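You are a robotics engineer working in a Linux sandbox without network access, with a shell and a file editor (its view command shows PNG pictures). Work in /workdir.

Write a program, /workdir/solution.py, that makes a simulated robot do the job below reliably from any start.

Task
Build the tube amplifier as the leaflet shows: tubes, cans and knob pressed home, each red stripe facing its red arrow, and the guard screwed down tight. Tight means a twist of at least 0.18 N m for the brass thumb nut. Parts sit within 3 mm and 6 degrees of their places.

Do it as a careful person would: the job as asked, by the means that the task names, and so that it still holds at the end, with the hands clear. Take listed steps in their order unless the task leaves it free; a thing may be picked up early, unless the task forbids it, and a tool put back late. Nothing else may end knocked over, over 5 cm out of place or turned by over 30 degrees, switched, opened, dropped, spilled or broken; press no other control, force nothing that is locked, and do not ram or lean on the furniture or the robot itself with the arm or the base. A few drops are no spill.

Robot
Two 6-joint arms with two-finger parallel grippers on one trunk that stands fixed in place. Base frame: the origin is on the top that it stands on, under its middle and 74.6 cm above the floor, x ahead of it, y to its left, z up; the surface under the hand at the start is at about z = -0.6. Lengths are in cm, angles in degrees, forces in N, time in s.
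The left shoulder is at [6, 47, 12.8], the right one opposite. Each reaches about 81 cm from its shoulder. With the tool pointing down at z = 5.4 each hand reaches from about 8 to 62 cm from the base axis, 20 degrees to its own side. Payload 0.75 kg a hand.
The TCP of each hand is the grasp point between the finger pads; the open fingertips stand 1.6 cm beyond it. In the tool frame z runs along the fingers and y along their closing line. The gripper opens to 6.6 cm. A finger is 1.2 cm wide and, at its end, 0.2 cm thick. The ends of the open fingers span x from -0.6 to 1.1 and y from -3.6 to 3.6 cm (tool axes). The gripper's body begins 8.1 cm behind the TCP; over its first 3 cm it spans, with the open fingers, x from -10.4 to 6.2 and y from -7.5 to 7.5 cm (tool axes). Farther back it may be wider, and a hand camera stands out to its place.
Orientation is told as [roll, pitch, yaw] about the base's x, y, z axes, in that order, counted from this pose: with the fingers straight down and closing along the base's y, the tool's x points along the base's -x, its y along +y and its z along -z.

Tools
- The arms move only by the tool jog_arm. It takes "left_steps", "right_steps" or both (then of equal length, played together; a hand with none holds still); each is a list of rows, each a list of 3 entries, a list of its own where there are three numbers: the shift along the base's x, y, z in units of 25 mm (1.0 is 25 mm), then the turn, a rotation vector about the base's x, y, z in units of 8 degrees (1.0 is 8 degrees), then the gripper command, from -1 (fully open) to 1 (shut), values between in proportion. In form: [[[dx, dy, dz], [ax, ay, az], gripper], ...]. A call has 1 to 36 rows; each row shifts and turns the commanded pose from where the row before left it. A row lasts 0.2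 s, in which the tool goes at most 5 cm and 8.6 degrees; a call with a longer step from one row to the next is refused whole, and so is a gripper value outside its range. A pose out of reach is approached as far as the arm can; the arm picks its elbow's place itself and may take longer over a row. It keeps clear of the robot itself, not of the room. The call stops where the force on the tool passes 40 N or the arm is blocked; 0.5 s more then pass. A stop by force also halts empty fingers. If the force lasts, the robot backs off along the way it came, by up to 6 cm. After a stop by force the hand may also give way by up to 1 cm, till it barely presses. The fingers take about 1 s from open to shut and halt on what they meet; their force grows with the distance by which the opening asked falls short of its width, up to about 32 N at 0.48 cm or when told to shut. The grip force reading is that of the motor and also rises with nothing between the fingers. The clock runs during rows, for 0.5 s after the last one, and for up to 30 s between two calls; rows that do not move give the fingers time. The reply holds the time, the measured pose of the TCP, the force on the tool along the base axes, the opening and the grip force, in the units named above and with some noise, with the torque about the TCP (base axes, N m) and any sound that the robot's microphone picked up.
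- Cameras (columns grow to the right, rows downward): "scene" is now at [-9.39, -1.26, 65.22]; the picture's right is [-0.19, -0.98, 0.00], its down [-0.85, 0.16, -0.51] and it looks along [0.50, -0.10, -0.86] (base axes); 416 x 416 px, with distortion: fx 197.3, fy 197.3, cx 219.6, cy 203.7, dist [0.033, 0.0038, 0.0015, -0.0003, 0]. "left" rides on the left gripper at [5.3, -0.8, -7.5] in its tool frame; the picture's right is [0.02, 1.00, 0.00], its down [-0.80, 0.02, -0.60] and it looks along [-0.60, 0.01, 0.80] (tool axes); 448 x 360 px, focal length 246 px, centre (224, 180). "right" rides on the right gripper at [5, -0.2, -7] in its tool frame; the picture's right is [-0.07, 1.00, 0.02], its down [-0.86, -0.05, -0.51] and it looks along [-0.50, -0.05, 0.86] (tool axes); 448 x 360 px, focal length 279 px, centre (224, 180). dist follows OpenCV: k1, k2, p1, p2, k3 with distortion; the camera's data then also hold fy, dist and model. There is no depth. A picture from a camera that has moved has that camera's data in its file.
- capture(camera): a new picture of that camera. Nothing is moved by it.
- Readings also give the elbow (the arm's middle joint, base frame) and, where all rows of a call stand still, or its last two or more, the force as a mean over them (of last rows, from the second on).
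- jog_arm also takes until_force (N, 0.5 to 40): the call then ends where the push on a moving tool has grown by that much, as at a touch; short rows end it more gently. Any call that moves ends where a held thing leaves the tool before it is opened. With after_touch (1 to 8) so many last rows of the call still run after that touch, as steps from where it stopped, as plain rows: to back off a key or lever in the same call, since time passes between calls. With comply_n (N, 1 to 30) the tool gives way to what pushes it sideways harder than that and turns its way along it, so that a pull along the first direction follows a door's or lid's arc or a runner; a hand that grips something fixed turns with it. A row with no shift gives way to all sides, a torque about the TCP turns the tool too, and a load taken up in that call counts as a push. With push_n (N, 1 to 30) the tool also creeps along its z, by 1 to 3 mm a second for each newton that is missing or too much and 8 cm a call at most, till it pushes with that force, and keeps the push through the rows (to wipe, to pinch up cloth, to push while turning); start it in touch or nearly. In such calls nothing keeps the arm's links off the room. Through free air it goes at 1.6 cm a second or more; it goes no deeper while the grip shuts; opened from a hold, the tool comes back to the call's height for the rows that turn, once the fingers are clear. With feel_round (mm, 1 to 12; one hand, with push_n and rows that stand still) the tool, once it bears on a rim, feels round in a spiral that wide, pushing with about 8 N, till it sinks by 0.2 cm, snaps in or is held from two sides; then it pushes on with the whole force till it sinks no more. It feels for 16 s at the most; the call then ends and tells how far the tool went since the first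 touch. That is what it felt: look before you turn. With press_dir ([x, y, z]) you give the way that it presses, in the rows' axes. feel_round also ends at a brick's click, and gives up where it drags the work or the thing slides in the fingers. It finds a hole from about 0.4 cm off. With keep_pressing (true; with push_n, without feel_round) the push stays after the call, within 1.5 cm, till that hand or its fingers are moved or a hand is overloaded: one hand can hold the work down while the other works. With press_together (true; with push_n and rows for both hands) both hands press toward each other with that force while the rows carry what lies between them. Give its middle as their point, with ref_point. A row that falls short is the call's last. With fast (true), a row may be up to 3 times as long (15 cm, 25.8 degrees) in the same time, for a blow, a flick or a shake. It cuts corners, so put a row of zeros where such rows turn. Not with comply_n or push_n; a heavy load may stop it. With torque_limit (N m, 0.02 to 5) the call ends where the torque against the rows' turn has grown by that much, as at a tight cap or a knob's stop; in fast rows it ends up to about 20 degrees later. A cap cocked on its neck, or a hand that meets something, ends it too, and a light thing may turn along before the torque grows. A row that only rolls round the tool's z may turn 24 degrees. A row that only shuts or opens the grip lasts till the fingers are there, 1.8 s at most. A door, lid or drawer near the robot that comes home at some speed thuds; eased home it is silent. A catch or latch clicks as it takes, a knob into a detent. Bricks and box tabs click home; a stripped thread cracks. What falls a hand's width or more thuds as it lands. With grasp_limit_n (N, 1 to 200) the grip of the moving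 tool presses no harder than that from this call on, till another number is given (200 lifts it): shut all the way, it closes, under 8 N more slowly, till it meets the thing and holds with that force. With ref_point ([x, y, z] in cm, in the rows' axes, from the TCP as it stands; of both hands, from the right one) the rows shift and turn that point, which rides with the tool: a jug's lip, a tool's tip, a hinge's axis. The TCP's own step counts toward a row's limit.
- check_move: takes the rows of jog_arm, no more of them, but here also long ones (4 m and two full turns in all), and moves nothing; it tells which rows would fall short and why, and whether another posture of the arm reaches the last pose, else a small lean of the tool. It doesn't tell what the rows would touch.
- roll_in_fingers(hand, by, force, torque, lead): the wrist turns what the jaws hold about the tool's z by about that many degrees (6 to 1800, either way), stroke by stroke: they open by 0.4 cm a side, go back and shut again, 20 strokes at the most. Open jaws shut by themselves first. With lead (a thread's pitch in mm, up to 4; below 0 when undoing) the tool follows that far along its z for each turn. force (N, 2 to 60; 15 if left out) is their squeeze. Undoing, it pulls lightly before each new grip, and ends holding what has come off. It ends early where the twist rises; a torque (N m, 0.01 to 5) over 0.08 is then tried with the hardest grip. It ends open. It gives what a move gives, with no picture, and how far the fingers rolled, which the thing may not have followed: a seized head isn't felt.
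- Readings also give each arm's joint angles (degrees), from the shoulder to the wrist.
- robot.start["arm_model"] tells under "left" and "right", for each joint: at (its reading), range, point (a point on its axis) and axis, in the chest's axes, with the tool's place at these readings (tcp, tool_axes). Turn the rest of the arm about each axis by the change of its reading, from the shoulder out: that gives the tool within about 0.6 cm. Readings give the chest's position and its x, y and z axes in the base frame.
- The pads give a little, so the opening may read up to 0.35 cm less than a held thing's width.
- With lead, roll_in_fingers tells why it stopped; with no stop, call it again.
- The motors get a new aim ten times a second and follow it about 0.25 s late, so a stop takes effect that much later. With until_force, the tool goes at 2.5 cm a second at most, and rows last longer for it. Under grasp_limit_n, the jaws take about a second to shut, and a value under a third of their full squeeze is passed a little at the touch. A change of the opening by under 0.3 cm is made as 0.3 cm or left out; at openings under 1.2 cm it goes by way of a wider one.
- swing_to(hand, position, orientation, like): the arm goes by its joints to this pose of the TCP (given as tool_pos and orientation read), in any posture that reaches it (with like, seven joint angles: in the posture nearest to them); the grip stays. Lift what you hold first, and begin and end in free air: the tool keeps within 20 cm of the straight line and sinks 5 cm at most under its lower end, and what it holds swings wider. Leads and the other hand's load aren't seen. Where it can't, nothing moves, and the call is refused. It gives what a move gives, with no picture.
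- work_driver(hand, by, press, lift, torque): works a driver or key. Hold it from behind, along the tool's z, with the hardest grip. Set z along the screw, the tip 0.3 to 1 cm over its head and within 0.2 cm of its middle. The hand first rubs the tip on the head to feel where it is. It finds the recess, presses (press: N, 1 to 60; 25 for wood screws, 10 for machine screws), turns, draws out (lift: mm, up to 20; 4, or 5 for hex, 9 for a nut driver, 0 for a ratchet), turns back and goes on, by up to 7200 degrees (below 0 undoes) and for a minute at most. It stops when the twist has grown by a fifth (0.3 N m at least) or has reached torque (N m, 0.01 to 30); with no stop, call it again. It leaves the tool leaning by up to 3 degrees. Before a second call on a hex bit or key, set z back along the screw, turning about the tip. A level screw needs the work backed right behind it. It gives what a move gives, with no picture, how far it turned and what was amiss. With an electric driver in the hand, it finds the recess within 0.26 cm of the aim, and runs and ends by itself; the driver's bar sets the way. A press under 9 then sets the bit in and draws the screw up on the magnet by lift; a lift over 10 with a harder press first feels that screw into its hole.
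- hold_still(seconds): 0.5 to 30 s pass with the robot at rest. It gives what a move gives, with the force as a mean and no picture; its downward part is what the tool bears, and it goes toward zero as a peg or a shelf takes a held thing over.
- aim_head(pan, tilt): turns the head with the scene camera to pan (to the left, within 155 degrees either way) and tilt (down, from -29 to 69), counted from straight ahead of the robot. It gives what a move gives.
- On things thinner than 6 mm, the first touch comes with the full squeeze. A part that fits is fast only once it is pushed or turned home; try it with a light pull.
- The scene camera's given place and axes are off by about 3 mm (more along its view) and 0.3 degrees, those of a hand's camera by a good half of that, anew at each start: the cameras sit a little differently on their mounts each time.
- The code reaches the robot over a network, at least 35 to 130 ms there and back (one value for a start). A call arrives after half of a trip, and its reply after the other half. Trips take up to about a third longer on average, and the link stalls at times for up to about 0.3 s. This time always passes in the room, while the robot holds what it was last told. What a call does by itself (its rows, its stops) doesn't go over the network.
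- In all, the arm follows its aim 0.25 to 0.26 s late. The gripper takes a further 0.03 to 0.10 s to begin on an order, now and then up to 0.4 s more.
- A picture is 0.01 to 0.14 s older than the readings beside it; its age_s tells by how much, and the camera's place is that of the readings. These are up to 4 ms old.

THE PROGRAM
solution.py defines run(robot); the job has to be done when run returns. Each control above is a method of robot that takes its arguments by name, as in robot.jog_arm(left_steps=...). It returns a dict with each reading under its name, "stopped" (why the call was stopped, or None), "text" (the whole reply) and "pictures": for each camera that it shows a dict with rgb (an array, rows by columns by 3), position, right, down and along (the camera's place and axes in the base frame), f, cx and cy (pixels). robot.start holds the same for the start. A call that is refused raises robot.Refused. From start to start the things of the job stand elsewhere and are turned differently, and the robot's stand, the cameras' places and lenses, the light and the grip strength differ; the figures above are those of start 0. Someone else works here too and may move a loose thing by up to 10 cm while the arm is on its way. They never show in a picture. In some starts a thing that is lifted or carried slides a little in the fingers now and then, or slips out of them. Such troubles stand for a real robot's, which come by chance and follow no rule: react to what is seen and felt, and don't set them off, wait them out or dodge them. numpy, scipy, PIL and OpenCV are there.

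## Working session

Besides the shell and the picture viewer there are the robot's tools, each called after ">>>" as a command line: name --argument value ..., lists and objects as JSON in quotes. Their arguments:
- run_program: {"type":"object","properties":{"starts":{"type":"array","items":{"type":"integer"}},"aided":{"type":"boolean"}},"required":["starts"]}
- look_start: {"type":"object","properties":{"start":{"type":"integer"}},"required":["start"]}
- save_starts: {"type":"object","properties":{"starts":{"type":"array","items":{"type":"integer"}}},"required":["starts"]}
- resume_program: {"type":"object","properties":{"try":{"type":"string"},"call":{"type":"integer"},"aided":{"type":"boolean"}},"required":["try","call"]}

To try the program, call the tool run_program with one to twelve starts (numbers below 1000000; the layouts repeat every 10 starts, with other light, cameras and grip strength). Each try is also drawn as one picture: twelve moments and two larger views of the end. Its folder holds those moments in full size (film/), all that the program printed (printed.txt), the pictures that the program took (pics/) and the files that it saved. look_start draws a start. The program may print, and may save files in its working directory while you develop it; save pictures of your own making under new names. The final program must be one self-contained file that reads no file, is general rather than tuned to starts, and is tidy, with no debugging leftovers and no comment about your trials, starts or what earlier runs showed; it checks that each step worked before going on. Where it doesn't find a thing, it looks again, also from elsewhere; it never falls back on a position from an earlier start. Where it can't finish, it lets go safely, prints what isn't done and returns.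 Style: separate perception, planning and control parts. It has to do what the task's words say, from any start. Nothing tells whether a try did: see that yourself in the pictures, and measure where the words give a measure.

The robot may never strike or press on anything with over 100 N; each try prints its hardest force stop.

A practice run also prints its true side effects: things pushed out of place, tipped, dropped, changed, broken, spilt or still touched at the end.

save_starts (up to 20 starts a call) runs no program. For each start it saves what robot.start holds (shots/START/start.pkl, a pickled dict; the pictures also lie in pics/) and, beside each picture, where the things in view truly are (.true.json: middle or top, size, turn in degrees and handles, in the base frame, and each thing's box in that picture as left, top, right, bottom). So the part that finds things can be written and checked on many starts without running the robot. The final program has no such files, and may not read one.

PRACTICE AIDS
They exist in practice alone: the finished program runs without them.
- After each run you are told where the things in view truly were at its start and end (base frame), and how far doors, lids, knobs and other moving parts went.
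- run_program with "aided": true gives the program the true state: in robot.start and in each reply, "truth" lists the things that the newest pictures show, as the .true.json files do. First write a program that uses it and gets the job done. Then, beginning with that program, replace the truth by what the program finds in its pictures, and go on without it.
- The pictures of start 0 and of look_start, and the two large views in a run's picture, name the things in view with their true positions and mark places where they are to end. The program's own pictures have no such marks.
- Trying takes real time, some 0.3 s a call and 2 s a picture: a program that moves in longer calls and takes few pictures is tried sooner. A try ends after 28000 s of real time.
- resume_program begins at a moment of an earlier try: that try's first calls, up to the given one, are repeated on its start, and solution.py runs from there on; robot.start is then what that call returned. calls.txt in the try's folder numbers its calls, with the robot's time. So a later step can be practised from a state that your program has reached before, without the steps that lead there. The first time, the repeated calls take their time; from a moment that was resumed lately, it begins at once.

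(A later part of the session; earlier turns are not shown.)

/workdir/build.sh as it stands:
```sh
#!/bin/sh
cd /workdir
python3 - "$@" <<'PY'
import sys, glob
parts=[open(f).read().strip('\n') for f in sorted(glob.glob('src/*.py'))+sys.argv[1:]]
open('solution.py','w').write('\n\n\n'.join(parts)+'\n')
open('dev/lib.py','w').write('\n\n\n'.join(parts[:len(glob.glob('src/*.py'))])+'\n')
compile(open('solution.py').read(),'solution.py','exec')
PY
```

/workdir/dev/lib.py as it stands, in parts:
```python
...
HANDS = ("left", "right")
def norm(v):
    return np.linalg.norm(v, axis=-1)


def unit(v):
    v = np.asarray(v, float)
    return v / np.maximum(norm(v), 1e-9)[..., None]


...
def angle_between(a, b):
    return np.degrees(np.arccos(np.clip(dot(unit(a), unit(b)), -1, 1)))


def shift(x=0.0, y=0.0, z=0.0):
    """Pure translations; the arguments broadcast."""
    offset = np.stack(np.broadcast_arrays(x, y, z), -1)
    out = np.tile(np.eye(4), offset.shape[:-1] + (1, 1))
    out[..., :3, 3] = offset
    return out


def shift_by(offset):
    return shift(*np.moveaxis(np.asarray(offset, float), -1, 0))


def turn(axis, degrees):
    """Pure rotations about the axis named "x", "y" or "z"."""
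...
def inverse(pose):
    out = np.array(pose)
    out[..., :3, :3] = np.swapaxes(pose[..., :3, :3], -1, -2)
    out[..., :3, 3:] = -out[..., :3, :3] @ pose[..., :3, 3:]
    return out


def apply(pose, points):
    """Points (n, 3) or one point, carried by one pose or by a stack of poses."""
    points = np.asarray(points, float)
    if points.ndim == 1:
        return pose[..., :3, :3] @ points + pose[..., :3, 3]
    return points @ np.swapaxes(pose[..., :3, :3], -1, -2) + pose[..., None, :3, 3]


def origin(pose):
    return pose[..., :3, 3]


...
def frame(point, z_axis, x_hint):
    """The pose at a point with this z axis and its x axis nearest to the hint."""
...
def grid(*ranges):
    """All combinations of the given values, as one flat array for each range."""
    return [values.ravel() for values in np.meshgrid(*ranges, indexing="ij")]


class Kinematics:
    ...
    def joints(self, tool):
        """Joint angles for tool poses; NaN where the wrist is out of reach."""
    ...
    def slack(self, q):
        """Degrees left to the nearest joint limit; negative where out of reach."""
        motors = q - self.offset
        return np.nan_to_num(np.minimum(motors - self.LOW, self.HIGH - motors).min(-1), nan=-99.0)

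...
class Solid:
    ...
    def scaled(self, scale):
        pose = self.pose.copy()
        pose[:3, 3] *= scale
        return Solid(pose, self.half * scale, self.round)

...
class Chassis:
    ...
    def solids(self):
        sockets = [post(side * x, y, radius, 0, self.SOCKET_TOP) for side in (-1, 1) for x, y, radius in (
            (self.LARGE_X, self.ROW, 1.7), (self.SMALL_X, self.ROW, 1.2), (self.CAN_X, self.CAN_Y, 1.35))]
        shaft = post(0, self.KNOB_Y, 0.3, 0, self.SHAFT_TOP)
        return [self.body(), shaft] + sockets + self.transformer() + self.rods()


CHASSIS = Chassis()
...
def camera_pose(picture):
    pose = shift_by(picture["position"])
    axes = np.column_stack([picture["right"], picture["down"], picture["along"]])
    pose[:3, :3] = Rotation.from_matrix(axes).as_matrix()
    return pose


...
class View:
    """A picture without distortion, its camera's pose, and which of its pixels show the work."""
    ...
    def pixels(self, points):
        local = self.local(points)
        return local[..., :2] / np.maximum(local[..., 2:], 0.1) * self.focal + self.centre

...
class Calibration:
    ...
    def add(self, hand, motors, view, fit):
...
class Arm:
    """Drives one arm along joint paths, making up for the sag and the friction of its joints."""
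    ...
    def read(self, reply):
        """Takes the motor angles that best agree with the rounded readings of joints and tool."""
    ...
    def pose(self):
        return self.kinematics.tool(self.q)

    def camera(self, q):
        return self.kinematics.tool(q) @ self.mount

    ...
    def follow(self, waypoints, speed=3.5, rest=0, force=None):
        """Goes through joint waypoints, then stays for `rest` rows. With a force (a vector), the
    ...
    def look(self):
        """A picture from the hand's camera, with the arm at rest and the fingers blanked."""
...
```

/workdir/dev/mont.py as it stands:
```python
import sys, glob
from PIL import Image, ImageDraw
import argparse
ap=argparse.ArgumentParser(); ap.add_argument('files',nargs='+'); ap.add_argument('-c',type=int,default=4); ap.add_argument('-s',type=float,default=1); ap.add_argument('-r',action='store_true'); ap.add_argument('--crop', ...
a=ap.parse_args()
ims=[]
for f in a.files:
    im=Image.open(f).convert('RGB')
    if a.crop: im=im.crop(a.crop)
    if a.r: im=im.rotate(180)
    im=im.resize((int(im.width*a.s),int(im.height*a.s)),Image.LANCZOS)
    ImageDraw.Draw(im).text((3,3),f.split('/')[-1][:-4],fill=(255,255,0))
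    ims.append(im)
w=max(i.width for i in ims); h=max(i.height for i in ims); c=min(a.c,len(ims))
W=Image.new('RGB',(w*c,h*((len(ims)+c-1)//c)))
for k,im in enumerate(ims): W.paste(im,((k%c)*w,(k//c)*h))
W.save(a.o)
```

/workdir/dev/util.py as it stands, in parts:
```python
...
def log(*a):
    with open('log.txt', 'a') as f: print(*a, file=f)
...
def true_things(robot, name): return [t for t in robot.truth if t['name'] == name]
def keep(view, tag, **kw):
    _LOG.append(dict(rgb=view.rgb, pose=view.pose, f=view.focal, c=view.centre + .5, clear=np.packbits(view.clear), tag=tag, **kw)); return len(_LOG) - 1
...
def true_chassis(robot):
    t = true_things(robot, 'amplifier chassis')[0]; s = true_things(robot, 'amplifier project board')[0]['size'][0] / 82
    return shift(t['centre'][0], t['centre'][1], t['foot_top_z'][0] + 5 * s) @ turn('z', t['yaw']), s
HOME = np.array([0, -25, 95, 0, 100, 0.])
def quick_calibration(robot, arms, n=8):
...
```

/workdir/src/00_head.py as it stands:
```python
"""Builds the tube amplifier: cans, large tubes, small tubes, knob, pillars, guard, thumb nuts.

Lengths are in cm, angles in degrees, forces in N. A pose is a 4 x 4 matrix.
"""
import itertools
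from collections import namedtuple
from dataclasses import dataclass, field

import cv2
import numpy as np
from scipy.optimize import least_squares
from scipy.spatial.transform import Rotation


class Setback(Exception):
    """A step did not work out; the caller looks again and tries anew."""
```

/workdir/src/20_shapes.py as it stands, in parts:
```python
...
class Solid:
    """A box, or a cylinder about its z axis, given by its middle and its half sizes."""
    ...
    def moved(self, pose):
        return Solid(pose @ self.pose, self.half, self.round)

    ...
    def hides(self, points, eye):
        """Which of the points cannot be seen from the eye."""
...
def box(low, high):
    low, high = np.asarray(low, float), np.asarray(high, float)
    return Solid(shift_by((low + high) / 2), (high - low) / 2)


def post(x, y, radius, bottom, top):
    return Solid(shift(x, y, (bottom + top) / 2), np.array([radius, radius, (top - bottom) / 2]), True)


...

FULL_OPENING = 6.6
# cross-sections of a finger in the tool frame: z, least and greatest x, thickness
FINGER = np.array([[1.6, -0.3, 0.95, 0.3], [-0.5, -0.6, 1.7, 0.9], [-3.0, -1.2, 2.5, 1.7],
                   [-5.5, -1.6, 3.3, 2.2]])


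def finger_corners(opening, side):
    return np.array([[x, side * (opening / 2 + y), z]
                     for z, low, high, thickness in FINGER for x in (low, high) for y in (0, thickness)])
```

View /tmp/m.png

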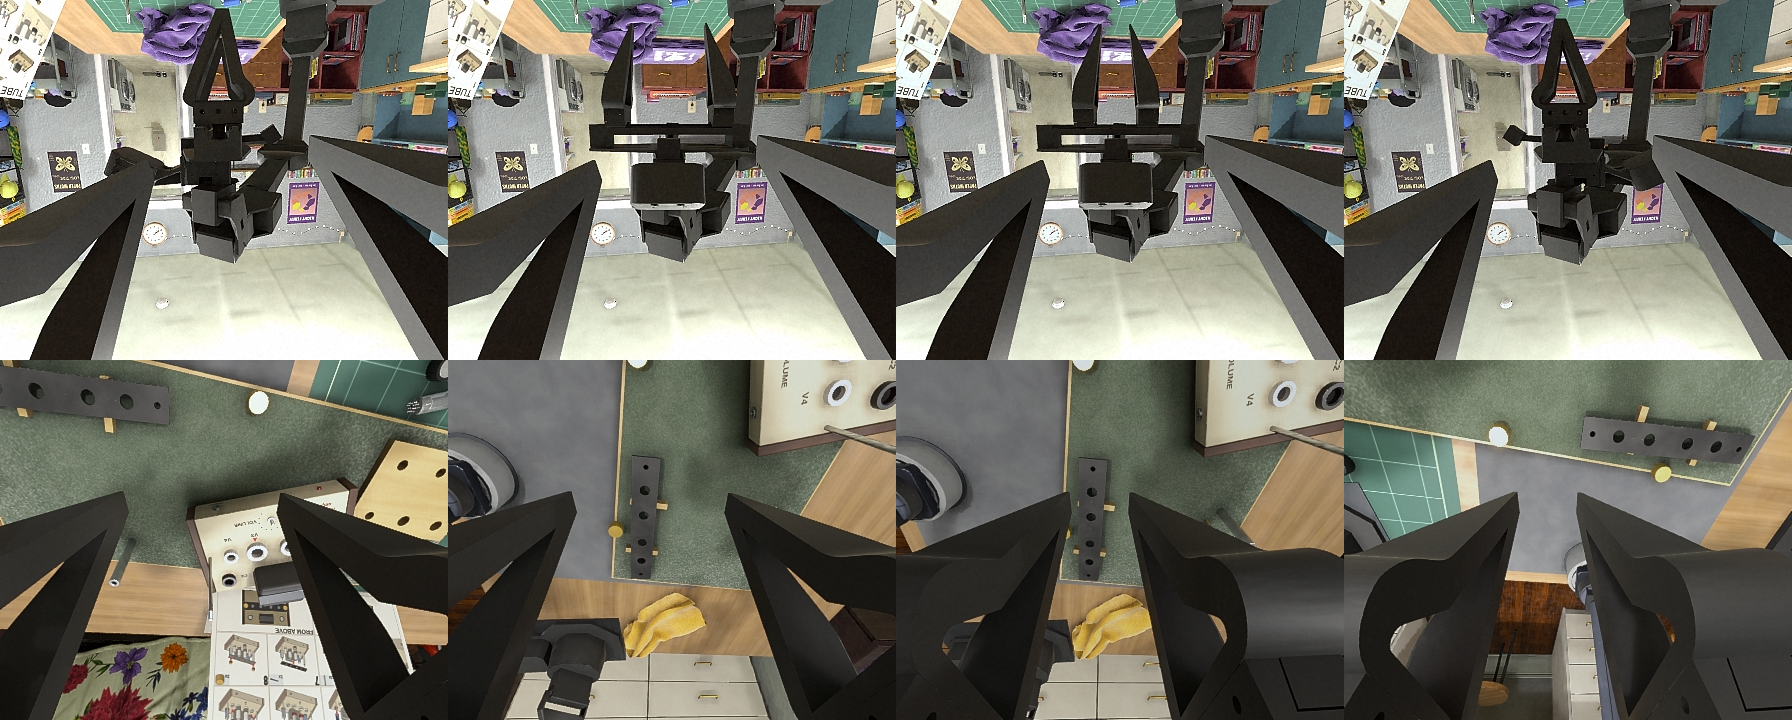

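View /workdir/start0/pics/000_scene.png

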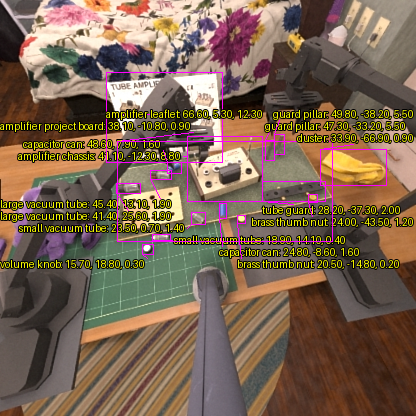

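```bash
cd /workdir/dev; cat > vw.py <<'E'
import pickle,cv2,numpy as np
from lib import *
np.set_printoptions(precision=2, suppress=True, linewidth=200)
def mk(v):
    w=View(dict(rgb=v['rgb'],f=v['f'],cx=v['c'][0],cy=v['c'][1]),v['pose'])
    if 'clear' in v: w.clear=np.unpackbits(v['clear'])[:w.clear.size].reshape(w.clear.shape)
    w.info=v
    return w
def load(run): return [mk(v) for v in pickle.load(open(f'/workdir/runs/{run}/views.pkl','rb'))]
def rect(view,o,u,v,ur,vr,ppc=20,gain=1,step=1):
    a=np.arange(ur[0],ur[1],1/ppc); b=np.arange(vr[0],vr[1],1/ppc)
    P=o+a[None,:,None]*u+b[:,None,None]*v
    im=cv2.remap(view.rgb,view.pixels(P).astype(np.float32),None,cv2.INTER_CUBIC)
    im=(255*(im/255.)**(1/gain)).astype(np.uint8).copy()
    ov=im.copy()
    for x in np.arange(np.ceil(ur[0]),ur[1],step):
        c=int(round((x-ur[0])*ppc)); cv2.line(ov,(c,0),(c,im.shape[0]),(255,255,0) if x==0 else (0,255,255),1)
    for y in np.arange(np.ceil(vr[0]),vr[1],step):
        c=int(round((y-vr[0])*ppc)); cv2.line(ov,(0,c),(im.shape[1],c),(255,255,0) if y==0 else (0,255,255),1)
    im=cv2.addWeighted(im,.75,ov,.25,0)
    for x in np.arange(np.ceil(ur[0]),ur[1],step):
        if x%2==0 or ppc>30: cv2.putText(im,'%g'%x,(int((x-ur[0])*ppc)-4,10),0,.35,(255,0,0),1)
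    for y in np.arange(np.ceil(vr[0]),vr[1],step):
        if y%2==0 or ppc>30: cv2.putText(im,'%g'%y,(0,int((y-vr[0])*ppc)+3),0,.35,(255,0,0),1)
    return im
def save(ims,cols=None,path='/tmp/m.png'):
    cols=cols or len(ims); h=max(i.shape[0] for i in ims); w=max(i.shape[1] for i in ims)
    W=np.zeros((h*((len(ims)+cols-1)//cols),w*cols,3),np.uint8)
    for k,i in enumerate(ims): W[k//cols*h:k//cols*h+i.shape[0],k%cols*w:k%cols*w+i.shape[1]]=i
    cv2.imwrite(path,W[...,::-1])
E
cat > g1.py <<'E'
from vw import *
V=[v for v in load('007_start6') if v.info['tag']=='gripper']
ims=[]
for k,v in enumerate(V):
    T=v.info['tool']; e=apply(inverse(T),v.eye); print(e,v.info['opening'])
    if k in(0,3):
        o=apply(T,[0,np.sign(e[1])*v.info['opening']/2,0]); ims.append(rect(v,o,T[:3,0],T[:3,2],(-12,12),(-22,3),gain=1.8))
    else:
        ims.append(rect(v,origin(T),T[:3,1],T[:3,2],(-12,12),(-22,3),gain=1.8))
save(ims,4)
E
python3 g1.py
```

```text
[  0.15 -25.15  -7.  ] 6.6
[-25.09  -0.07  -7.11] 6.6
[-25.19  -0.    -7.21] 2.52
[ 0.13 24.88 -6.88] 2.52
```

View /tmp/m.png

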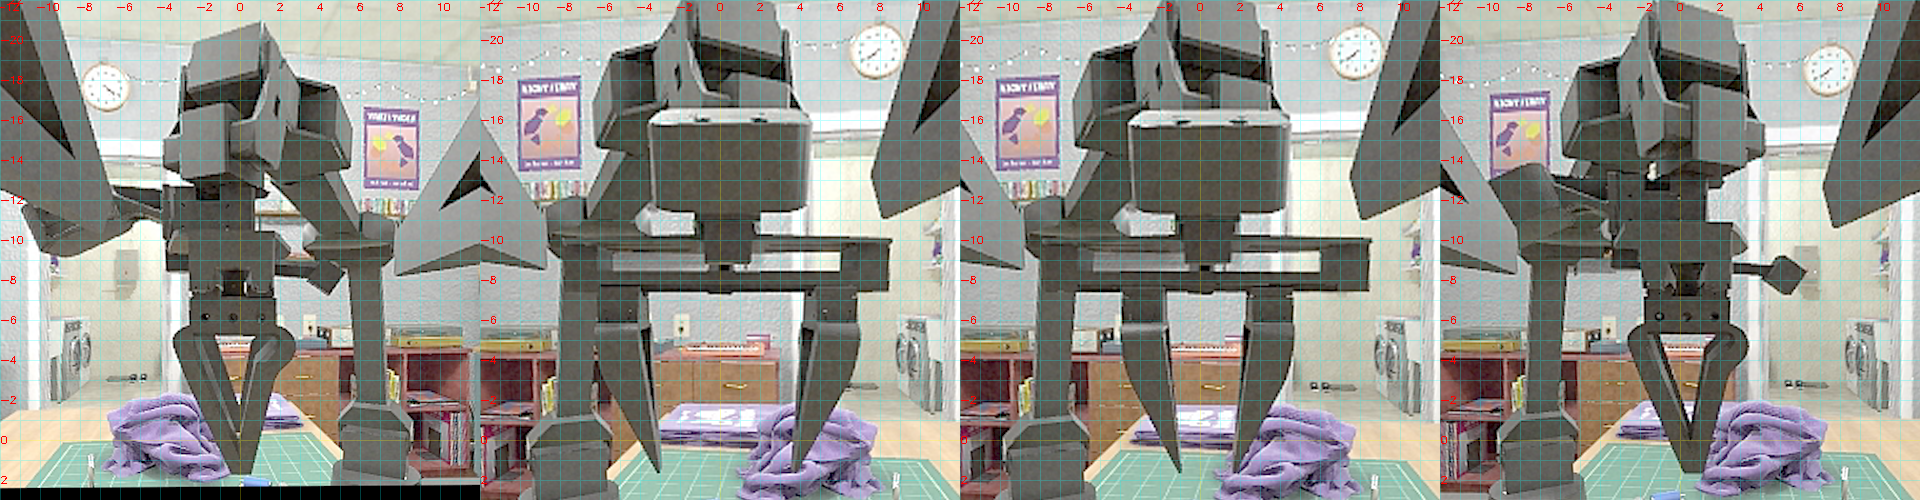

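```bash
cd /workdir; ls runs/004_start6/s | head -50 | tr '\n' ' '; python3 dev/mont.py $(ls runs/004_start6/s/*.png | sed -n 23,34p) -c 4 -r
```

```text
000.png 001.png 002.png 003.png 004.png 005.png 006.png 007.png 008.png 009.png 010.png 011.png 012.png 013.png 014.png 015.png 016.png 017.png 018.png 019.png 020.png 021.png 022.png 023.png 024.png 025.png 026.png 027.png 028.png 029.png 030.png 031.png 032.png 033.png 034.png 035.png 036.png 037.png 038.png 039.png 040.png 041.png 042.png 043.png 044.png 045.png 046.png 047.png 048.png 049.png 
```

View /tmp/m.png

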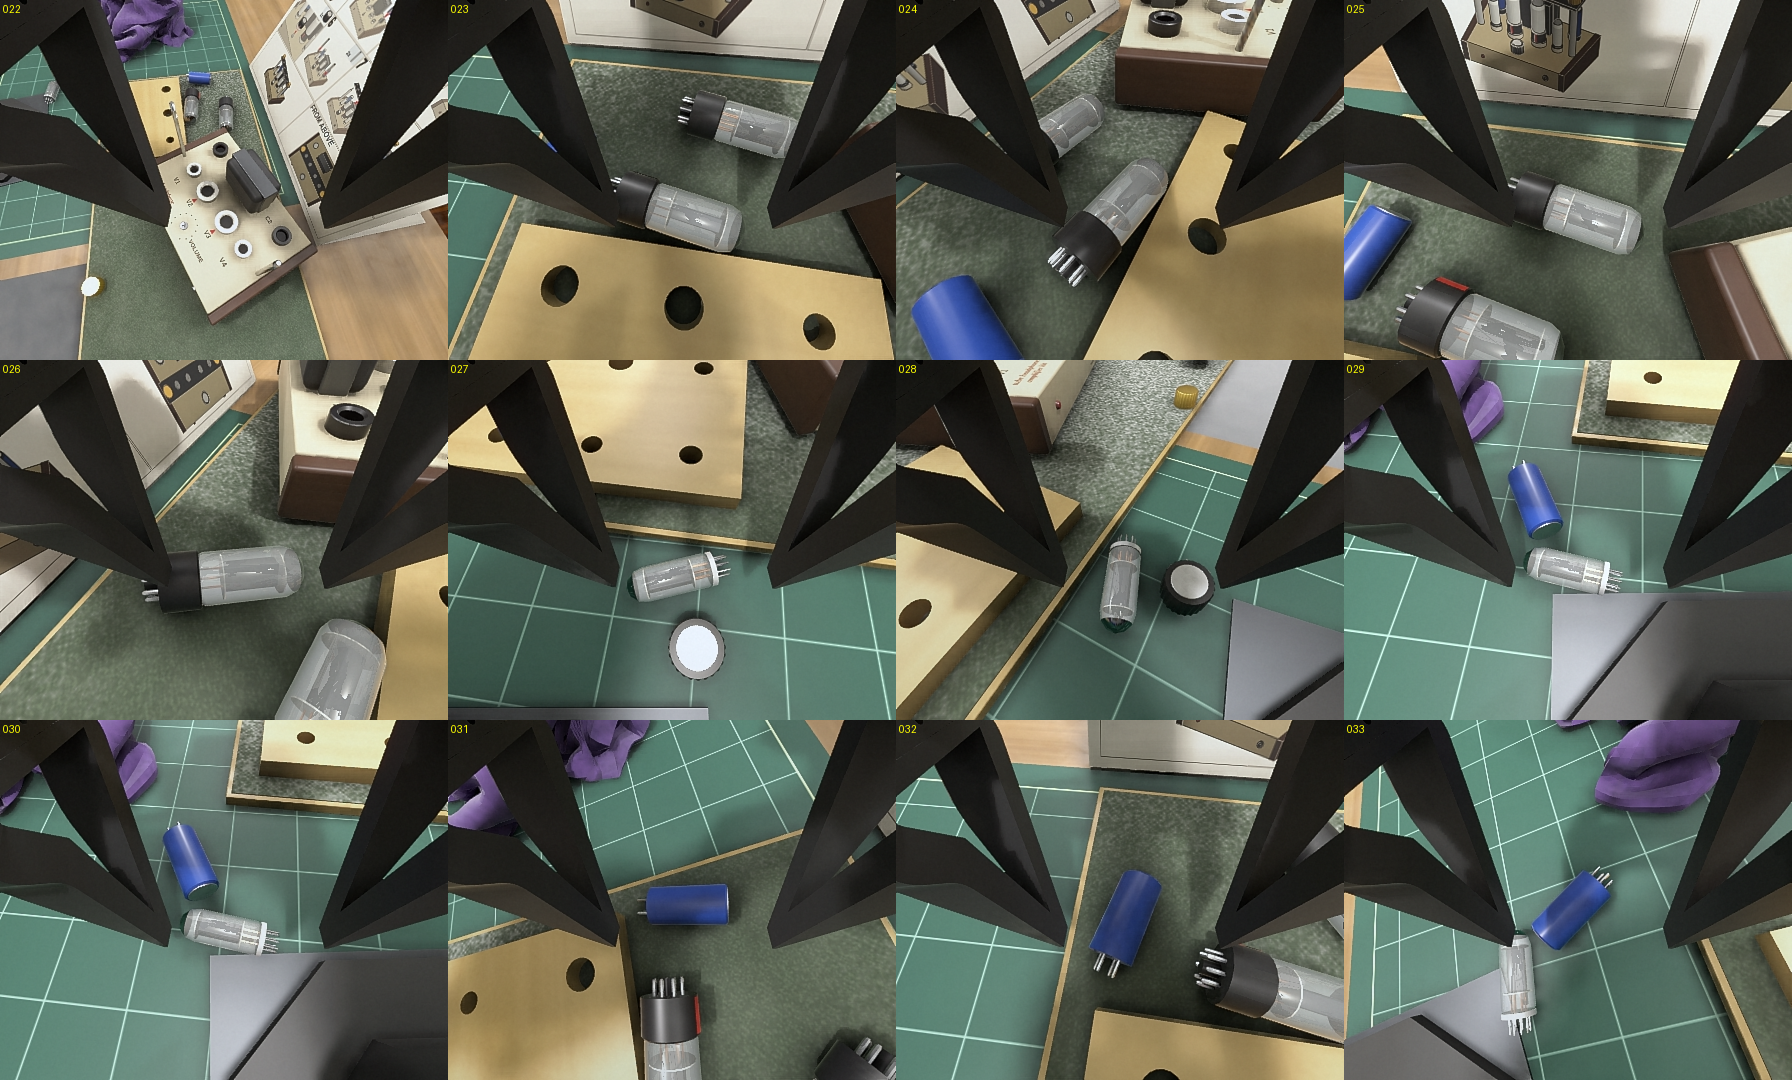

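```bash
cd /workdir; python3 - <<'E'
import json,glob
for s in (6,7):
    t=json.load(open(glob.glob(f'shots/{s}/pics/*scene.true.json')[0]))
    for x in (t if isinstance(t,list) else t['things']): print(x)
E
python3 dev/mont.py $(ls runs/004_start6/s/*.png | sed -n 38,45p) -c 4 -r; python3 - <<'E'
import pickle
L=pickle.load(open('/workdir/runs/004_start6/log.pkl','rb'))
print(type(L),len(L)); print({k:(type(v)) for k,v in L[25].items()})
E
```

```text
{'name': 'amplifier chassis', 'centre': [44.0, 18.8, 9.0], 'size': [24.8, 16.7, 16.4], 'yaw': -77.0, 'tilt': 0, 'foot_top_z': [0.8, 17.1], 'box': [195, 155, 257, 204]}
{'name': 'guard pillar', 'centre': [45.8, -5.1, 5.8], 'size': [1.4, 1.4, 10.0], 'yaw': -138.0, 'tilt': 0, 'foot_top_z': [0.8, 10.8], 'box': [278, 184, 290, 202]}
{'name': 'guard pillar', 'centre': [43.5, -11.1, 5.8], 'size': [1.4, 1.4, 10.0], 'yaw': 70.0, 'tilt': 0, 'foot_top_z': [0.8, 10.8], 'box': [291, 193, 305, 210]}
{'name': 'tube guard', 'centre': [23.8, -7.9, 2.4], 'size': [23.4, 3.8, 0.5], 'yaw': -94.0, 'tilt': 0, 'foot_top_z': [2.1, 2.6], 'box': [243, 227, 310, 265]}
{'name': 'large vacuum tube', 'centre': [45.7, 42.5, 2.3], 'size': [3.1, 3.1, 8.4], 'yaw': 171.0, 'tilt': 92, 'foot_top_z': [0.3, 4.2], 'box': [174, 160, 189, 172]}
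{'name': 'large vacuum tube', 'centre': [51.6, 38.1, 2.3], 'size': [3.1, 3.1, 8.4], 'yaw': -28.0, 'tilt': 92, 'foot_top_z': [0.4, 4.2], 'box': [189, 155, 203, 167]}
{'name': 'small vacuum tube', 'centre': [23.4, 37.7, 0.8], 'size': [2.0, 2.0, 6.0], 'yaw': -167.0, 'tilt': 90, 'foot_top_z': [-0.4, 2.0], 'box': [160, 204, 174, 210]}
{'name': 'small vacuum tube', 'centre': [18.1, 56.7, 0.8], 'size': [2.0, 2.0, 6.0], 'yaw': -14.0, 'tilt': 90, 'foot_top_z': [-0.5, 2.2], 'box': [117, 197, 128, 206]}
{'name': 'capacitor can', 'centre': [49.2, 50.1, 2.0], 'size': [2.4, 2.4, 5.5], 'yaw': 66.0, 'tilt': 90, 'foot_top_z': [0.4, 3.6], 'box': [167, 153, 177, 162]}
{'name': 'capacitor can', 'centre': [23.2, 59.2, 1.0], 'size': [2.4, 2.4, 5.5], 'yaw': 112.0, 'tilt': 90, 'foot_top_z': [-0.6, 2.7], 'box': [120, 186, 129, 198]}
{'name': 'brass thumb nut', 'centre': [19.3, -8.6, 1.6], 'size': [2.5, 2.5, 1.5], 'yaw': -132.0, 'tilt': 0, 'foot_top_z': [0.8, 2.3], 'box': [270, 254, 278, 262]}
{'name': 'brass thumb nut', 'centre': [24.0, 14.4, 1.6], 'size': [2.5, 2.5, 1.5], 'yaw': -154.0, 'tilt': 0, 'foot_top_z': [0.8, 2.3], 'box': [215, 221, 222, 227]}
{'name': 'volume knob', 'centre': [19.7, 36.8, 0.7], 'size': [2.9, 2.9, 1.7], 'yaw': -107.0, 'tilt': 0, 'foot_top_z': [-0.2, 1.6], 'box': [161, 210, 168, 218]}
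{'name': 'amplifier project board', 'centre': [38.5, 15.2, 1.3], 'size': [78.7, 31.7, 2.9], 'yaw': -99.0, 'tilt': 0, 'foot_top_z': [-0.2, 2.7], 'box': [138, 149, 332, 280]}
{'name': 'duster', 'centre': [25.6, -39.5, 1.3], 'corners': [[38.6, -37.9, 0.0], [30.1, -26.2, 0.1], [17.7, -40.0, 1.7], [20.4, -48.8, 2.0]], 'top_z': 6.0, 'own_corners': [[20.1, -36.7, 1.1], [19.7, -44.9, -0.1], [34.4, -34.0, -0.1], [30.1, -26.2, 0.1]], 'lies_open': 0.32, 'box': [328, 242, 407, 311]}
{'name': 'amplifier leaflet', 'centre': [69.8, 29.8, 13.6], 'size': [43.4, 19.9, 27.4], 'yaw': -97.0, 'tilt': 0, 'foot_top_z': [-0.2, 27.3], 'box': [183, 75, 283, 170]}
{'name': 'amplifier chassis', 'centre': [39.6, 7.5, 8.4], 'size': [24.0, 16.2, 15.9], 'yaw': -88.0, 'tilt': 0, 'foot_top_z': [0.5, 16.3], 'box': [180, 176, 239, 221]}
{'name': 'guard pillar', 'centre': [46.5, -17.7, 5.3], 'size': [1.4, 1.3, 9.7], 'yaw': -43.0, 'tilt': 0, 'foot_top_z': [0.5, 10.1], 'box': [265, 186, 275, 202]}
{'name': 'guard pillar', 'centre': [44.4, -21.4, 5.3], 'size': [1.4, 1.3, 9.7], 'yaw': 165.0, 'tilt': 0, 'foot_top_z': [0.5, 10.1], 'box': [273, 191, 284, 207]}
{'name': 'tube guard', 'centre': [27.7, -18.6, 2.0], 'size': [22.7, 3.7, 0.5], 'yaw': 91.0, 'tilt': 0, 'foot_top_z': [1.8, 2.2], 'box': [240, 226, 300, 245]}
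{'name': 'large vacuum tube', 'centre': [44.7, 42.8, 1.8], 'size': [3.0, 3.0, 8.1], 'yaw': -6.0, 'tilt': 94, 'foot_top_z': [-0.2, 3.9], 'box': [133, 176, 150, 184]}
{'name': 'large vacuum tube', 'centre': [36.8, 31.6, 5.0], 'size': [3.0, 3.0, 8.1], 'yaw': 45.0, 'tilt': 0, 'foot_top_z': [0.9, 9.0], 'box': [152, 185, 161, 200]}
{'name': 'small vacuum tube', 'centre': [12.0, 24.5, 0.5], 'size': [2.0, 2.0, 5.9], 'yaw': 2.0, 'tilt': 90, 'foot_top_z': [-0.6, 1.6], 'box': [146, 248, 161, 255]}
{'name': 'small vacuum tube', 'centre': [21.3, 5.5, 1.0], 'size': [2.0, 2.0, 5.9], 'yaw': -142.0, 'tilt': 75, 'foot_top_z': [-0.9, 2.9], 'box': [203, 232, 210, 247]}
{'name': 'capacitor can', 'centre': [44.2, 32.2, 1.6], 'size': [2.3, 2.3, 5.3], 'yaw': -136.0, 'tilt': 90, 'foot_top_z': [0.2, 3.0], 'box': [157, 181, 167, 189]}
{'name': 'capacitor can', 'centre': [18.9, 9.8, 0.7], 'size': [2.3, 2.3, 5.3], 'yaw': -129.0, 'tilt': 90, 'foot_top_z': [-0.9, 2.3], 'box': [189, 237, 201, 248]}
{'name': 'brass thumb nut', 'centre': [18.4, -23.3, 0.3], 'size': [2.4, 2.4, 1.5], 'yaw': 5.0, 'tilt': 0, 'foot_top_z': [-0.5, 1.0], 'box': [277, 258, 285, 266]}
{'name': 'brass thumb nut', 'centre': [20.6, -5.0, 0.3], 'size': [2.4, 2.4, 1.5], 'yaw': -40.0, 'tilt': 0, 'foot_top_z': [-0.5, 1.0], 'box': [229, 243, 236, 250]}
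{'name': 'volume knob', 'centre': [22.5, 41.9, 0.9], 'size': [2.8, 2.8, 1.7], 'yaw': -41.0, 'tilt': 28, 'foot_top_z': [-0.7, 2.6], 'box': [119, 216, 127, 223]}
{'name': 'duster', 'centre': [31.5, -50.3, 1.0], 'corners': [[44.3, -47.2, -0.3], [34.5, -36.6, -0.2], [23.8, -51.8, 1.4], [27.4, -60.2, 1.7]], 'top_z': 5.7, 'own_corners': [[25.8, -48.2, 0.7], [26.3, -56.4, -0.4], [39.7, -43.8, -0.4], [34.5, -36.6, -0.2]], 'lies_open': 0.32, 'box': [313, 215, 388, 267]}
{'name': 'amplifier project board', 'centre': [38.3, 5.6, 0.9], 'size': [76.3, 30.7, 2.8], 'yaw': -91.0, 'tilt': 0, 'foot_top_z': [-0.5, 2.3], 'box': [121, 170, 305, 258]}
<class 'list'> 54
{'tag': <class 'str'>, 'cam': <class 'str'>, 'reply': <class 'dict'>, 'last': <class 'dict'>}
```

View /tmp/m.png

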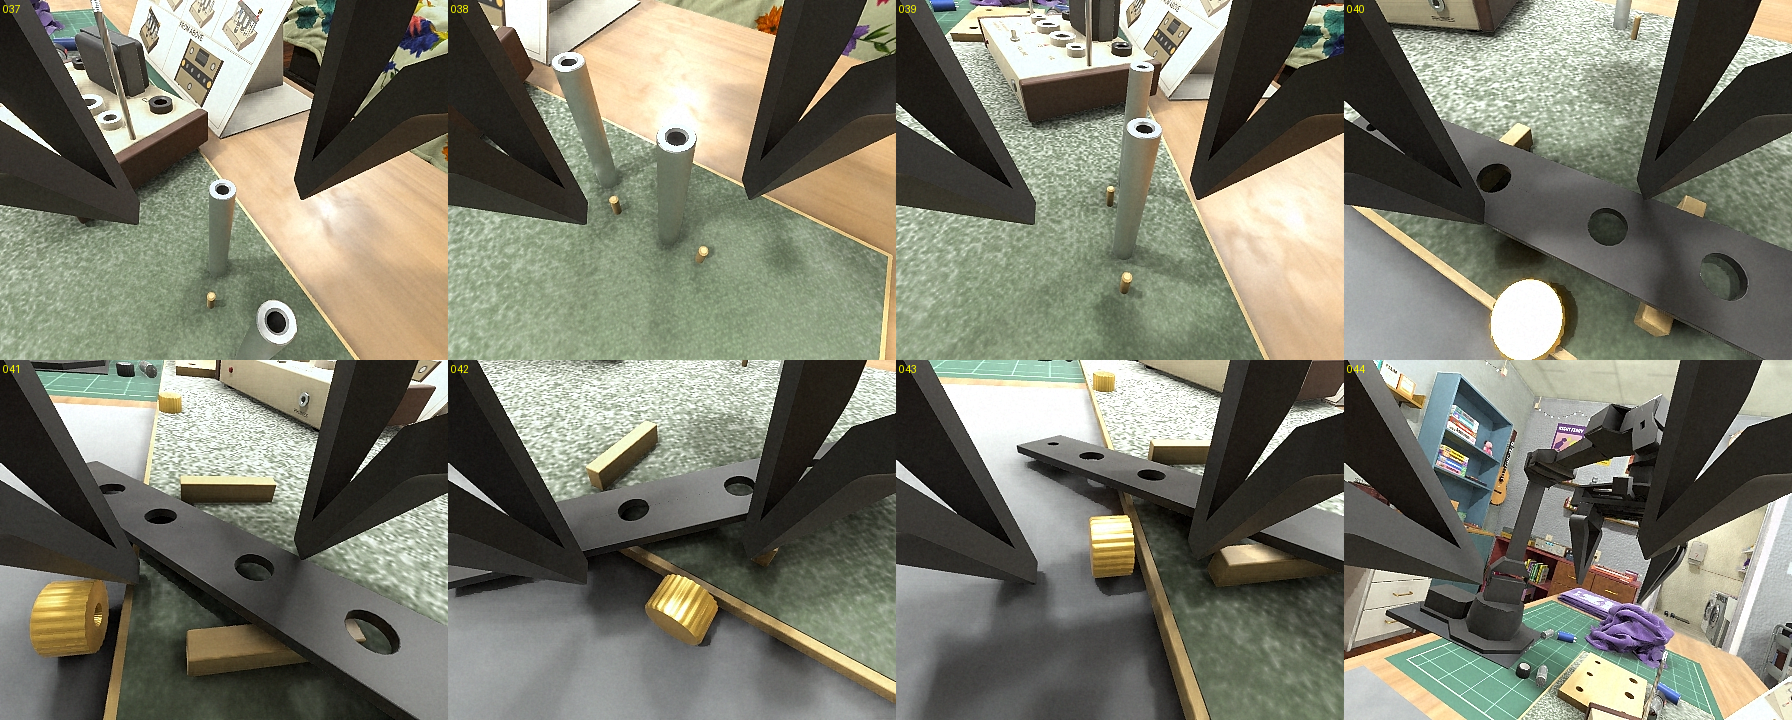

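```bash
cd /workdir; python3 - <<'E'
import re
p='src/20_shapes.py'; s=open(p).read()
i=s.index('FULL_OPENING = 6.6')
s=s[:i]+'''FULL_OPENING = 6.6
# cross-sections of a finger in the tool frame: z, least and greatest x, thickness
FINGER = np.array([[1.6, -0.2, 1.0, 0.25], [0.0, -0.8, 1.4, 0.8], [-2.0, -1.6, 2.0, 1.65],
                   [-4.6, -2.7, 2.8, 2.6], [-7.5, -2.0, 2.0, 2.6]])
# balls (x, y, z, radius) that cover a link with some room to spare
PALM_BALLS = np.array([[x, y, -9.1, 2.4] for x in (-1.1, 1.1) for y in (-6.3, -3.8, -1.3, 1.3, 3.8, 6.3)]
                      + [[5.0, -0.4, -8.2, 2.0], [-4.5, 0, -11.5, 2.6], [-8.2, -1.1, -11.2, 3.2],
                         [-8.2, 1.1, -11.2, 3.2], [0, 0, -13.0, 4.6], [0, 0, -17.0, 4.6], [0, 0, -20.0, 4.6]])
FOREARM_BALLS = np.array([[0, 0, z, 4.6] for z in np.arange(0.0, 27.0, 4.3)])


def finger_corners(opening, side):
    return np.array([[x, side * (opening / 2 + y), z]
                     for z, low, high, thickness in FINGER[:4] for x in (low, high) for y in (0, thickness)])


def finger_balls(opening):
    balls = []
    for z in (1.42, 1.0, 0.45, -0.25, -1.2, -2.4, -4.2, -6.2):
        low, high, thickness = (np.interp(-z, -FINGER[:, 0], FINGER[:, k]) for k in (1, 2, 3))
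        radius = thickness / 2
        balls += [[x, side * (opening / 2 + radius), z, radius * 1.1] for side in (-1, 1)
                  for x in np.linspace(low + radius * 0.8, high - radius * 0.8, 3)]
    return np.array(balls)


def carry(pose, balls):
    """Balls carried by one pose or by a stack of poses."""
    centres = apply(pose, balls[:, :3])
    return np.concatenate([centres, np.broadcast_to(balls[:, 3:], centres.shape[:-1] + (1,))], -1)


def clearance(balls, solids, enough=3.0):
    """For each set of balls, the least gap to the solids; gaps beyond `enough` count as that."""
    gaps = np.full(balls.shape[:-1], enough).ravel()
    centres, radii = balls.reshape(-1, 4)[:, :3], balls.reshape(-1, 4)[:, 3]
    columns, reach = np.ascontiguousarray(centres.T), radii + enough
    for solid in solids:
        near = np.arange(len(radii))
        for k in (2, 1, 0):
            extent = np.abs(solid.pose[k, :3]) @ solid.half
            near = near[np.abs(columns[k, near] - solid.pose[k, 3]) < extent + reach[near]]
        gaps[near] = np.minimum(gaps[near], solid.distance(centres[near]) - radii[near])
    return gaps.reshape(balls.shape[:-1]).min(-1)


def beam(start, end, radius):
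    along = np.asarray(end, float) - start
    return Solid(frame((np.asarray(start) + end) / 2, along, [0.31, 0.57, 0.76]),
                 np.array([radius, radius, norm(along) / 2 + radius]), True)


def arm_solids(kinematics, q):
    """A roomy hull of an arm, for the other one to keep clear of."""
    _, upper, fore, _, wrist, tool = kinematics.links(q)
    hand = [box([-4, -7.5, -7], [4, 7.5, 3]), box([-12, -9, -15], [7.5, 9, -6])]
    return [beam(origin(upper), origin(fore), 7), beam(origin(fore), origin(wrist), 5.5),
            beam(origin(wrist), apply(tool, -12 * Z), 5.5)] + [solid.moved(tool) for solid in hand]


# the head's post, and the foot plates and turrets of the arms
STAND = [post(-2, 0, 7, -2, 5), post(-3, 0, 7, 5, 80)] + [
    solid for y in (-47, 47) for solid in (box([-14, y - 10.3, -2], [16.4, y + 10.3, 0.3]),
                                           post(6, y, 9.0, 0, 2.2), post(6, y, 7.5, 0, 17))]
'''
open(p,'w').write(s)
E
cat > src/50_routes.py <<'E'
# ======================================================================================
# Planning: free ways and viewpoints for an arm
# ======================================================================================

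JOINT_EFFORT = np.array([1.2, 1.2, 1.0, 0.6, 0.7, 0.45]) / 100


def effort(change):
    return norm(change * JOINT_EFFORT)


class Space:
    """The room that an arm has, with its fingers at some opening and perhaps a load in them."""

    def __init__(self, kinematics, solids, opening, load=None):
        self.kinematics, self.solids = kinematics, solids
        self.hand = np.concatenate([finger_balls(opening), PALM_BALLS] + ([] if load is None else [load]))

    def gaps(self, q, enough=3.0):
        links = self.kinematics.links(q)
        balls = np.concatenate([carry(links[5], self.hand), carry(links[2], FOREARM_BALLS)], -2)
        return clearance(balls, self.solids, enough)

    def detours(self, start, goal, count, rng):
        """Postures to go by: above either end, and scattered about the direct way."""
        ends = self.kinematics.tool(np.array([start, goal]))
        raised = [shift(z=height) @ ends @ shift(z=-back) for height, back in ((5, 0), (12, 0), (0, 6), (6, 10))]
        between = start + rng.uniform(0, 1, (count, 1)).round(1) * (goal - start)
        scatter = (rng.normal(0, 1, (count, 6)) * [15, 10, 15, 20, 20, 15] - [0, 25, 0, 0, 0, 0])
        q = np.concatenate([self.kinematics.joints(np.concatenate(raised)),
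                            between + scatter * rng.uniform(0.2, 1 + count / 200, (count, 1))])
        return q[self.kinematics.slack(q) > 0]

    def route(self, start, goal, margin=1.6):
        """Joint waypoints from start to goal that keep the margin, or None. Near the ends, where
        the gap may be smaller, the way has to lead out into the open."""
        ends = origin(self.kinematics.tool(np.array([start, goal])))
        end_gaps = self.gaps(np.array([start, goal]))

        def free(q):
            away = norm(origin(self.kinematics.tool(q))[:, None] - ends)
            return self.gaps(q) >= np.minimum((end_gaps - 0.25 + 0.15 * away).min(1), margin)

        rng = np.random.default_rng(0)
        for count in (40, 150, 400):
            nodes = self.detours(start, goal, count, rng)
            nodes = np.concatenate([[start, goal], nodes[free(nodes)]])
            lengths = effort(nodes[:, None] - nodes) + 0.08
            checked = set()
            for _ in range(3 * count):
                before = dijkstra(lengths, indices=1, return_predecessors=True)[1]
                if before[0] < 0:
                    break
                way = [0]
                while way[-1] != 1:
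                    way.append(before[way[-1]])
                for a, b in set(zip(way, way[1:])) - checked:
                    if not free(np.linspace(nodes[a], nodes[b], int(60 * lengths[a, b]))).all():
                        lengths[a, b] = lengths[b, a] = np.inf
                        break
                    checked.add((a, b))
                else:
                    return nodes[way[1:]]
        return None

    def viewpoints(self, mount, target, distances, slants):
        """Postures in which the hand's camera sees the target past the fingers, and the ways
        from the target to the camera. Slants are counted from straight above."""
        azimuth, slant, distance, roll = grid(np.arange(0, 360, 20), slants, distances, np.arange(0, 360, 30))
        gazes = (shift_by(target) @ turn("z", azimuth) @ turn("y", 180 - slant) @ shift(z=-distance)
                 @ turn("z", roll))
        q = self.kinematics.joints(gazes @ turn("y", 12) @ shift_by(-origin(mount)))
        usable = self.kinematics.slack(q) > 4
        for solid in self.solids:
            if solid.distance(target) > 0.2:
                usable &= ~solid.hides(origin(gazes), target)
        usable[usable] = self.gaps(q[usable]) > 2.0
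        return q[usable], unit(origin(gazes[usable]) - target)
E
sed -i 's/^from scipy.spatial.transform import Rotation/from scipy.sparse.csgraph import dijkstra\nfrom scipy.spatial.transform import Rotation/' src/00_head.py
grep -E "===|chassis|board|leaflet|guard \[" truth.txt | head -50
```

```text
===  0
   amplifier chassis [41.1, -12.3, 8.8] [25.5, 17.2, 16.8] 102.0 0 [0.4, 17.2] {}
   tube guard [28.2, -37.3, 2.0] [24.1, 3.9, 0.5] 92.0 0 [1.8, 2.3] {}
   amplifier project board [38.1, -10.8, 0.9] [81.0, 32.6, 3.0] -88.0 0 [-0.6, 2.4] {}
   amplifier leaflet [66.6, 5.3, 12.3] [40.7, 18.6, 25.7] -90.0 0 [-0.6, 25.1] {}
===  1
   amplifier chassis [37.2, 10.9, 9.0] [25.7, 17.3, 17.0] 156.0 0 [0.5, 17.5] {}
   tube guard [23.6, -18.2, 2.2] [24.3, 4.0, 0.5] 90.0 0 [1.9, 2.4] {}
   amplifier project board [34.6, 8.2, 1.0] [81.7, 32.9, 3.0] -90.0 0 [-0.5, 2.5] {}
   amplifier leaflet [63.8, 24.4, 13.5] [44.2, 20.3, 27.9] -91.0 0 [-0.5, 27.4] {}
===  2
   amplifier chassis [40.1, 6.2, 8.4] [23.9, 16.1, 15.8] -95.0 0 [0.5, 16.3] {}
   tube guard [24.6, -18.4, 2.1] [22.6, 3.7, 0.5] 86.0 0 [1.8, 2.3] {}
   amplifier project board [37.0, 5.2, 1.0] [75.9, 30.5, 2.8] -95.0 0 [-0.4, 2.4] {}
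===  3
   amplifier chassis [37.6, 17.2, 8.7] [25.2, 17.0, 16.6] -92.0 0 [0.4, 17.0] {}
   tube guard [22.9, -8.1, 2.0] [23.8, 3.9, 0.5] 88.0 0 [1.8, 2.3] {}
   amplifier project board [34.7, 17.3, 0.9] [79.9, 32.2, 2.9] -92.0 0 [-0.6, 2.4] {}
===  4
   amplifier chassis [40.2, 12.2, 8.4] [24.7, 16.6, 16.3] -85.0 0 [0.3, 16.6] {}
   tube guard [26.5, -17.4, 1.8] [23.3, 3.8, 0.5] 88.0 0 [1.6, 2.1] {}
   amplifier project board [36.9, 7.7, 0.7] [78.5, 31.6, 2.9] -90.0 0 [-0.7, 2.2] {}
   amplifier leaflet [66.2, 25.9, 13.0] [43.5, 19.9, 27.5] -90.0 0 [-0.7, 26.8] {}
===  5
   amplifier chassis [40.9, -8.7, 8.7] [25.6, 17.3, 16.9] -86.0 0 [0.3, 17.2] {}
   tube guard [26.3, -33.8, 1.9] [24.2, 4.0, 0.5] 90.0 0 [1.7, 2.2] {}
   amplifier project board [37.5, -7.7, 0.8] [81.4, 32.8, 3.0] -90.0 0 [-0.7, 2.3] {}
   amplifier leaflet [66.5, 11.6, 13.3] [44.5, 20.4, 28.1] -89.0 0 [-0.7, 27.4] {}
===  6
   amplifier chassis [44.0, 18.8, 9.0] [24.8, 16.7, 16.4] -77.0 0 [0.8, 17.1] {}
   tube guard [23.8, -7.9, 2.4] [23.4, 3.8, 0.5] -94.0 0 [2.1, 2.6] {}
   amplifier project board [38.5, 15.2, 1.3] [78.7, 31.7, 2.9] -99.0 0 [-0.2, 2.7] {}
   amplifier leaflet [69.8, 29.8, 13.6] [43.4, 19.9, 27.4] -97.0 0 [-0.2, 27.3] {}
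===  7
   amplifier chassis [39.6, 7.5, 8.4] [24.0, 16.2, 15.9] -88.0 0 [0.5, 16.3] {}
   tube guard [27.7, -18.6, 2.0] [22.7, 3.7, 0.5] 91.0 0 [1.8, 2.2] {}
   amplifier project board [38.3, 5.6, 0.9] [76.3, 30.7, 2.8] -91.0 0 [-0.5, 2.3] {}
===  8
   amplifier chassis [42.5, 6.3, 8.8] [25.0, 16.8, 16.5] 104.0 0 [0.6, 17.1] {}
   tube guard [28.3, -23.7, 2.2] [23.6, 3.9, 0.5] 93.0 0 [1.9, 2.4] {}
   amplifier project board [37.7, 2.5, 1.1] [79.4, 31.9, 2.9] -87.0 0 [-0.4, 2.5] {}
===  9
   amplifier chassis [39.0, -3.4, 8.7] [23.9, 16.1, 15.8] -91.0 0 [0.8, 16.6] {}
   tube guard [23.5, -26.3, 2.4] [22.6, 3.7, 0.5] 62.0 0 [2.1, 2.6] {}
   amplifier project board [35.1, -2.0, 1.3] [76.0, 30.6, 2.8] -93.0 0 [-0.1, 2.7] {}
   amplifier leaflet [63.9, 13.3, 12.6] [40.3, 18.5, 25.5] -95.0 0 [-0.1, 25.4] {}
===  10
   amplifier chassis [41.1, -12.3, 8.8] [25.5, 17.2, 16.8] 102.0 0 [0.4, 17.2] {}
   tube guard [28.2, -37.3, 2.0] [24.1, 3.9, 0.5] 92.0 0 [1.8, 2.3] {}
   amplifier project board [38.1, -10.8, 0.9] [81.0, 32.6, 3.0] -88.0 0 [-0.6, 2.4] {}
```

```bash
cd /workdir; cat > dev/e6.py <<'E'
@guarded
def run(robot):
    arms = {h: Arm(robot, h) for h in HANDS}
    for h, arm in arms.items(): arm.follow([HOME])
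    for pan, tilt in ((5, 56),):
        robot.aim_head(pan=pan, tilt=tilt)
        p = robot.capture(camera='scene')['pictures']['scene']; keep(View(p, camera_pose(p)), 'scene', truth=robot.truth)
    truth = robot.truth
    C, s = true_chassis(robot)
    b = true_things(robot, 'amplifier project board')[0]
    B = shift(b['centre'][0], b['centre'][1], b['foot_top_z'][0] + s) @ turn('z', b['yaw'])
    cal = quick_calibration(robot, arms, 7)
    fixed = STAND + [x.scaled(s).moved(C) for x in CHASSIS.solids()] + [box([-100, -100, -20], [100, 100, 4]),
             box([-80, 0, 0], [80, 30, 31]).moved(B @ shift(y=18) @ turn('x', -20))]
    fixed += [post(t['centre'][0], t['centre'][1], 2, 0, t['foot_top_z'][1]) for t in truth if t.get('size') and max(t['size']) < 12]
    def space(h):
        o = arms['left' if h == 'right' else 'right']
        return Space(arms[h].kinematics, fixed + arm_solids(o.kinematics, o.q), 6.6)
    def go(h, q):
        t = time.time(); way = space(h).route(arms[h].q, q)
        log('route', None if way is None else len(way), '%.2f' % (time.time() - t))
        if way is None: return False
        return arms[h].follow(way, rest=3)
    def shot(h, tag, **kw):
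        v = arms[h].look(); keep(v, tag, hand=h, motors=arms[h].motors, truth=robot.truth, tool=arms[h].pose, **kw)
    for h, sg in (('left', 1), ('right', -1)):
        arm = arms[h]
        for x, y in ((17, 52), (31, 52), (46, 52), (46, 30), (31, 30), (17, 30), (17, 8), (31, 8), (46, 8)):
            q, d = space(h).viewpoints(arm.mount, np.array([x, sg * y, 0.]), [30, 34], [12, 25, 38])
            if not len(q): log('noview', x, y); continue
            if go(h, q[np.argmin(effort(q - arm.q) + 3 * (1 - d[:, 2]))]): shot(h, 'survey')
        for t in truth:
            if t.get('size') and t['size'][1] < 6 and (t['centre'][1] > 0) == (sg > 0):
                seen = []
                for k in range(2):
                    q, d = space(h).viewpoints(arm.mount, np.array(t['centre']), [18, 21, 25], [20, 35, 45])
                    if not len(q): log('noview', t); break
                    cost = effort(q - arm.q) + 0.05 * norm(origin(arm.camera(q)) - t['centre']) + (1 - d[:, 2])
                    for e in seen: cost += np.maximum(45 - angle_between(d, e), 0) / 10
                    i = np.argmin(cost); seen.append(d[i])
                    if go(h, q[i]): shot(h, 'close', name=t['name'], centre=t['centre'])
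        if h == 'left':
            for x in (-28, -8):
                q, d = space(h).viewpoints(arm.mount, apply(B, [x, 25, 14]), [30], [50, 60, 70])
                if len(q) and go(h, q[np.argmin(effort(q - arm.q) + 5 * d[:, 0])]): shot(h, 'leaflet')
        go(h, HOME)
    keep(arm.look(), 'end', chassis=cal.chassis, scale=cal.scale, B=B, s=s, C=C)
    print(robot.clock)
E
sed -i 's/    C, s = true_chassis(robot)\n    cal/XX/' dev/util.py; ./build.sh dev/util.py dev/e6.py
```

```text
(no output)
```

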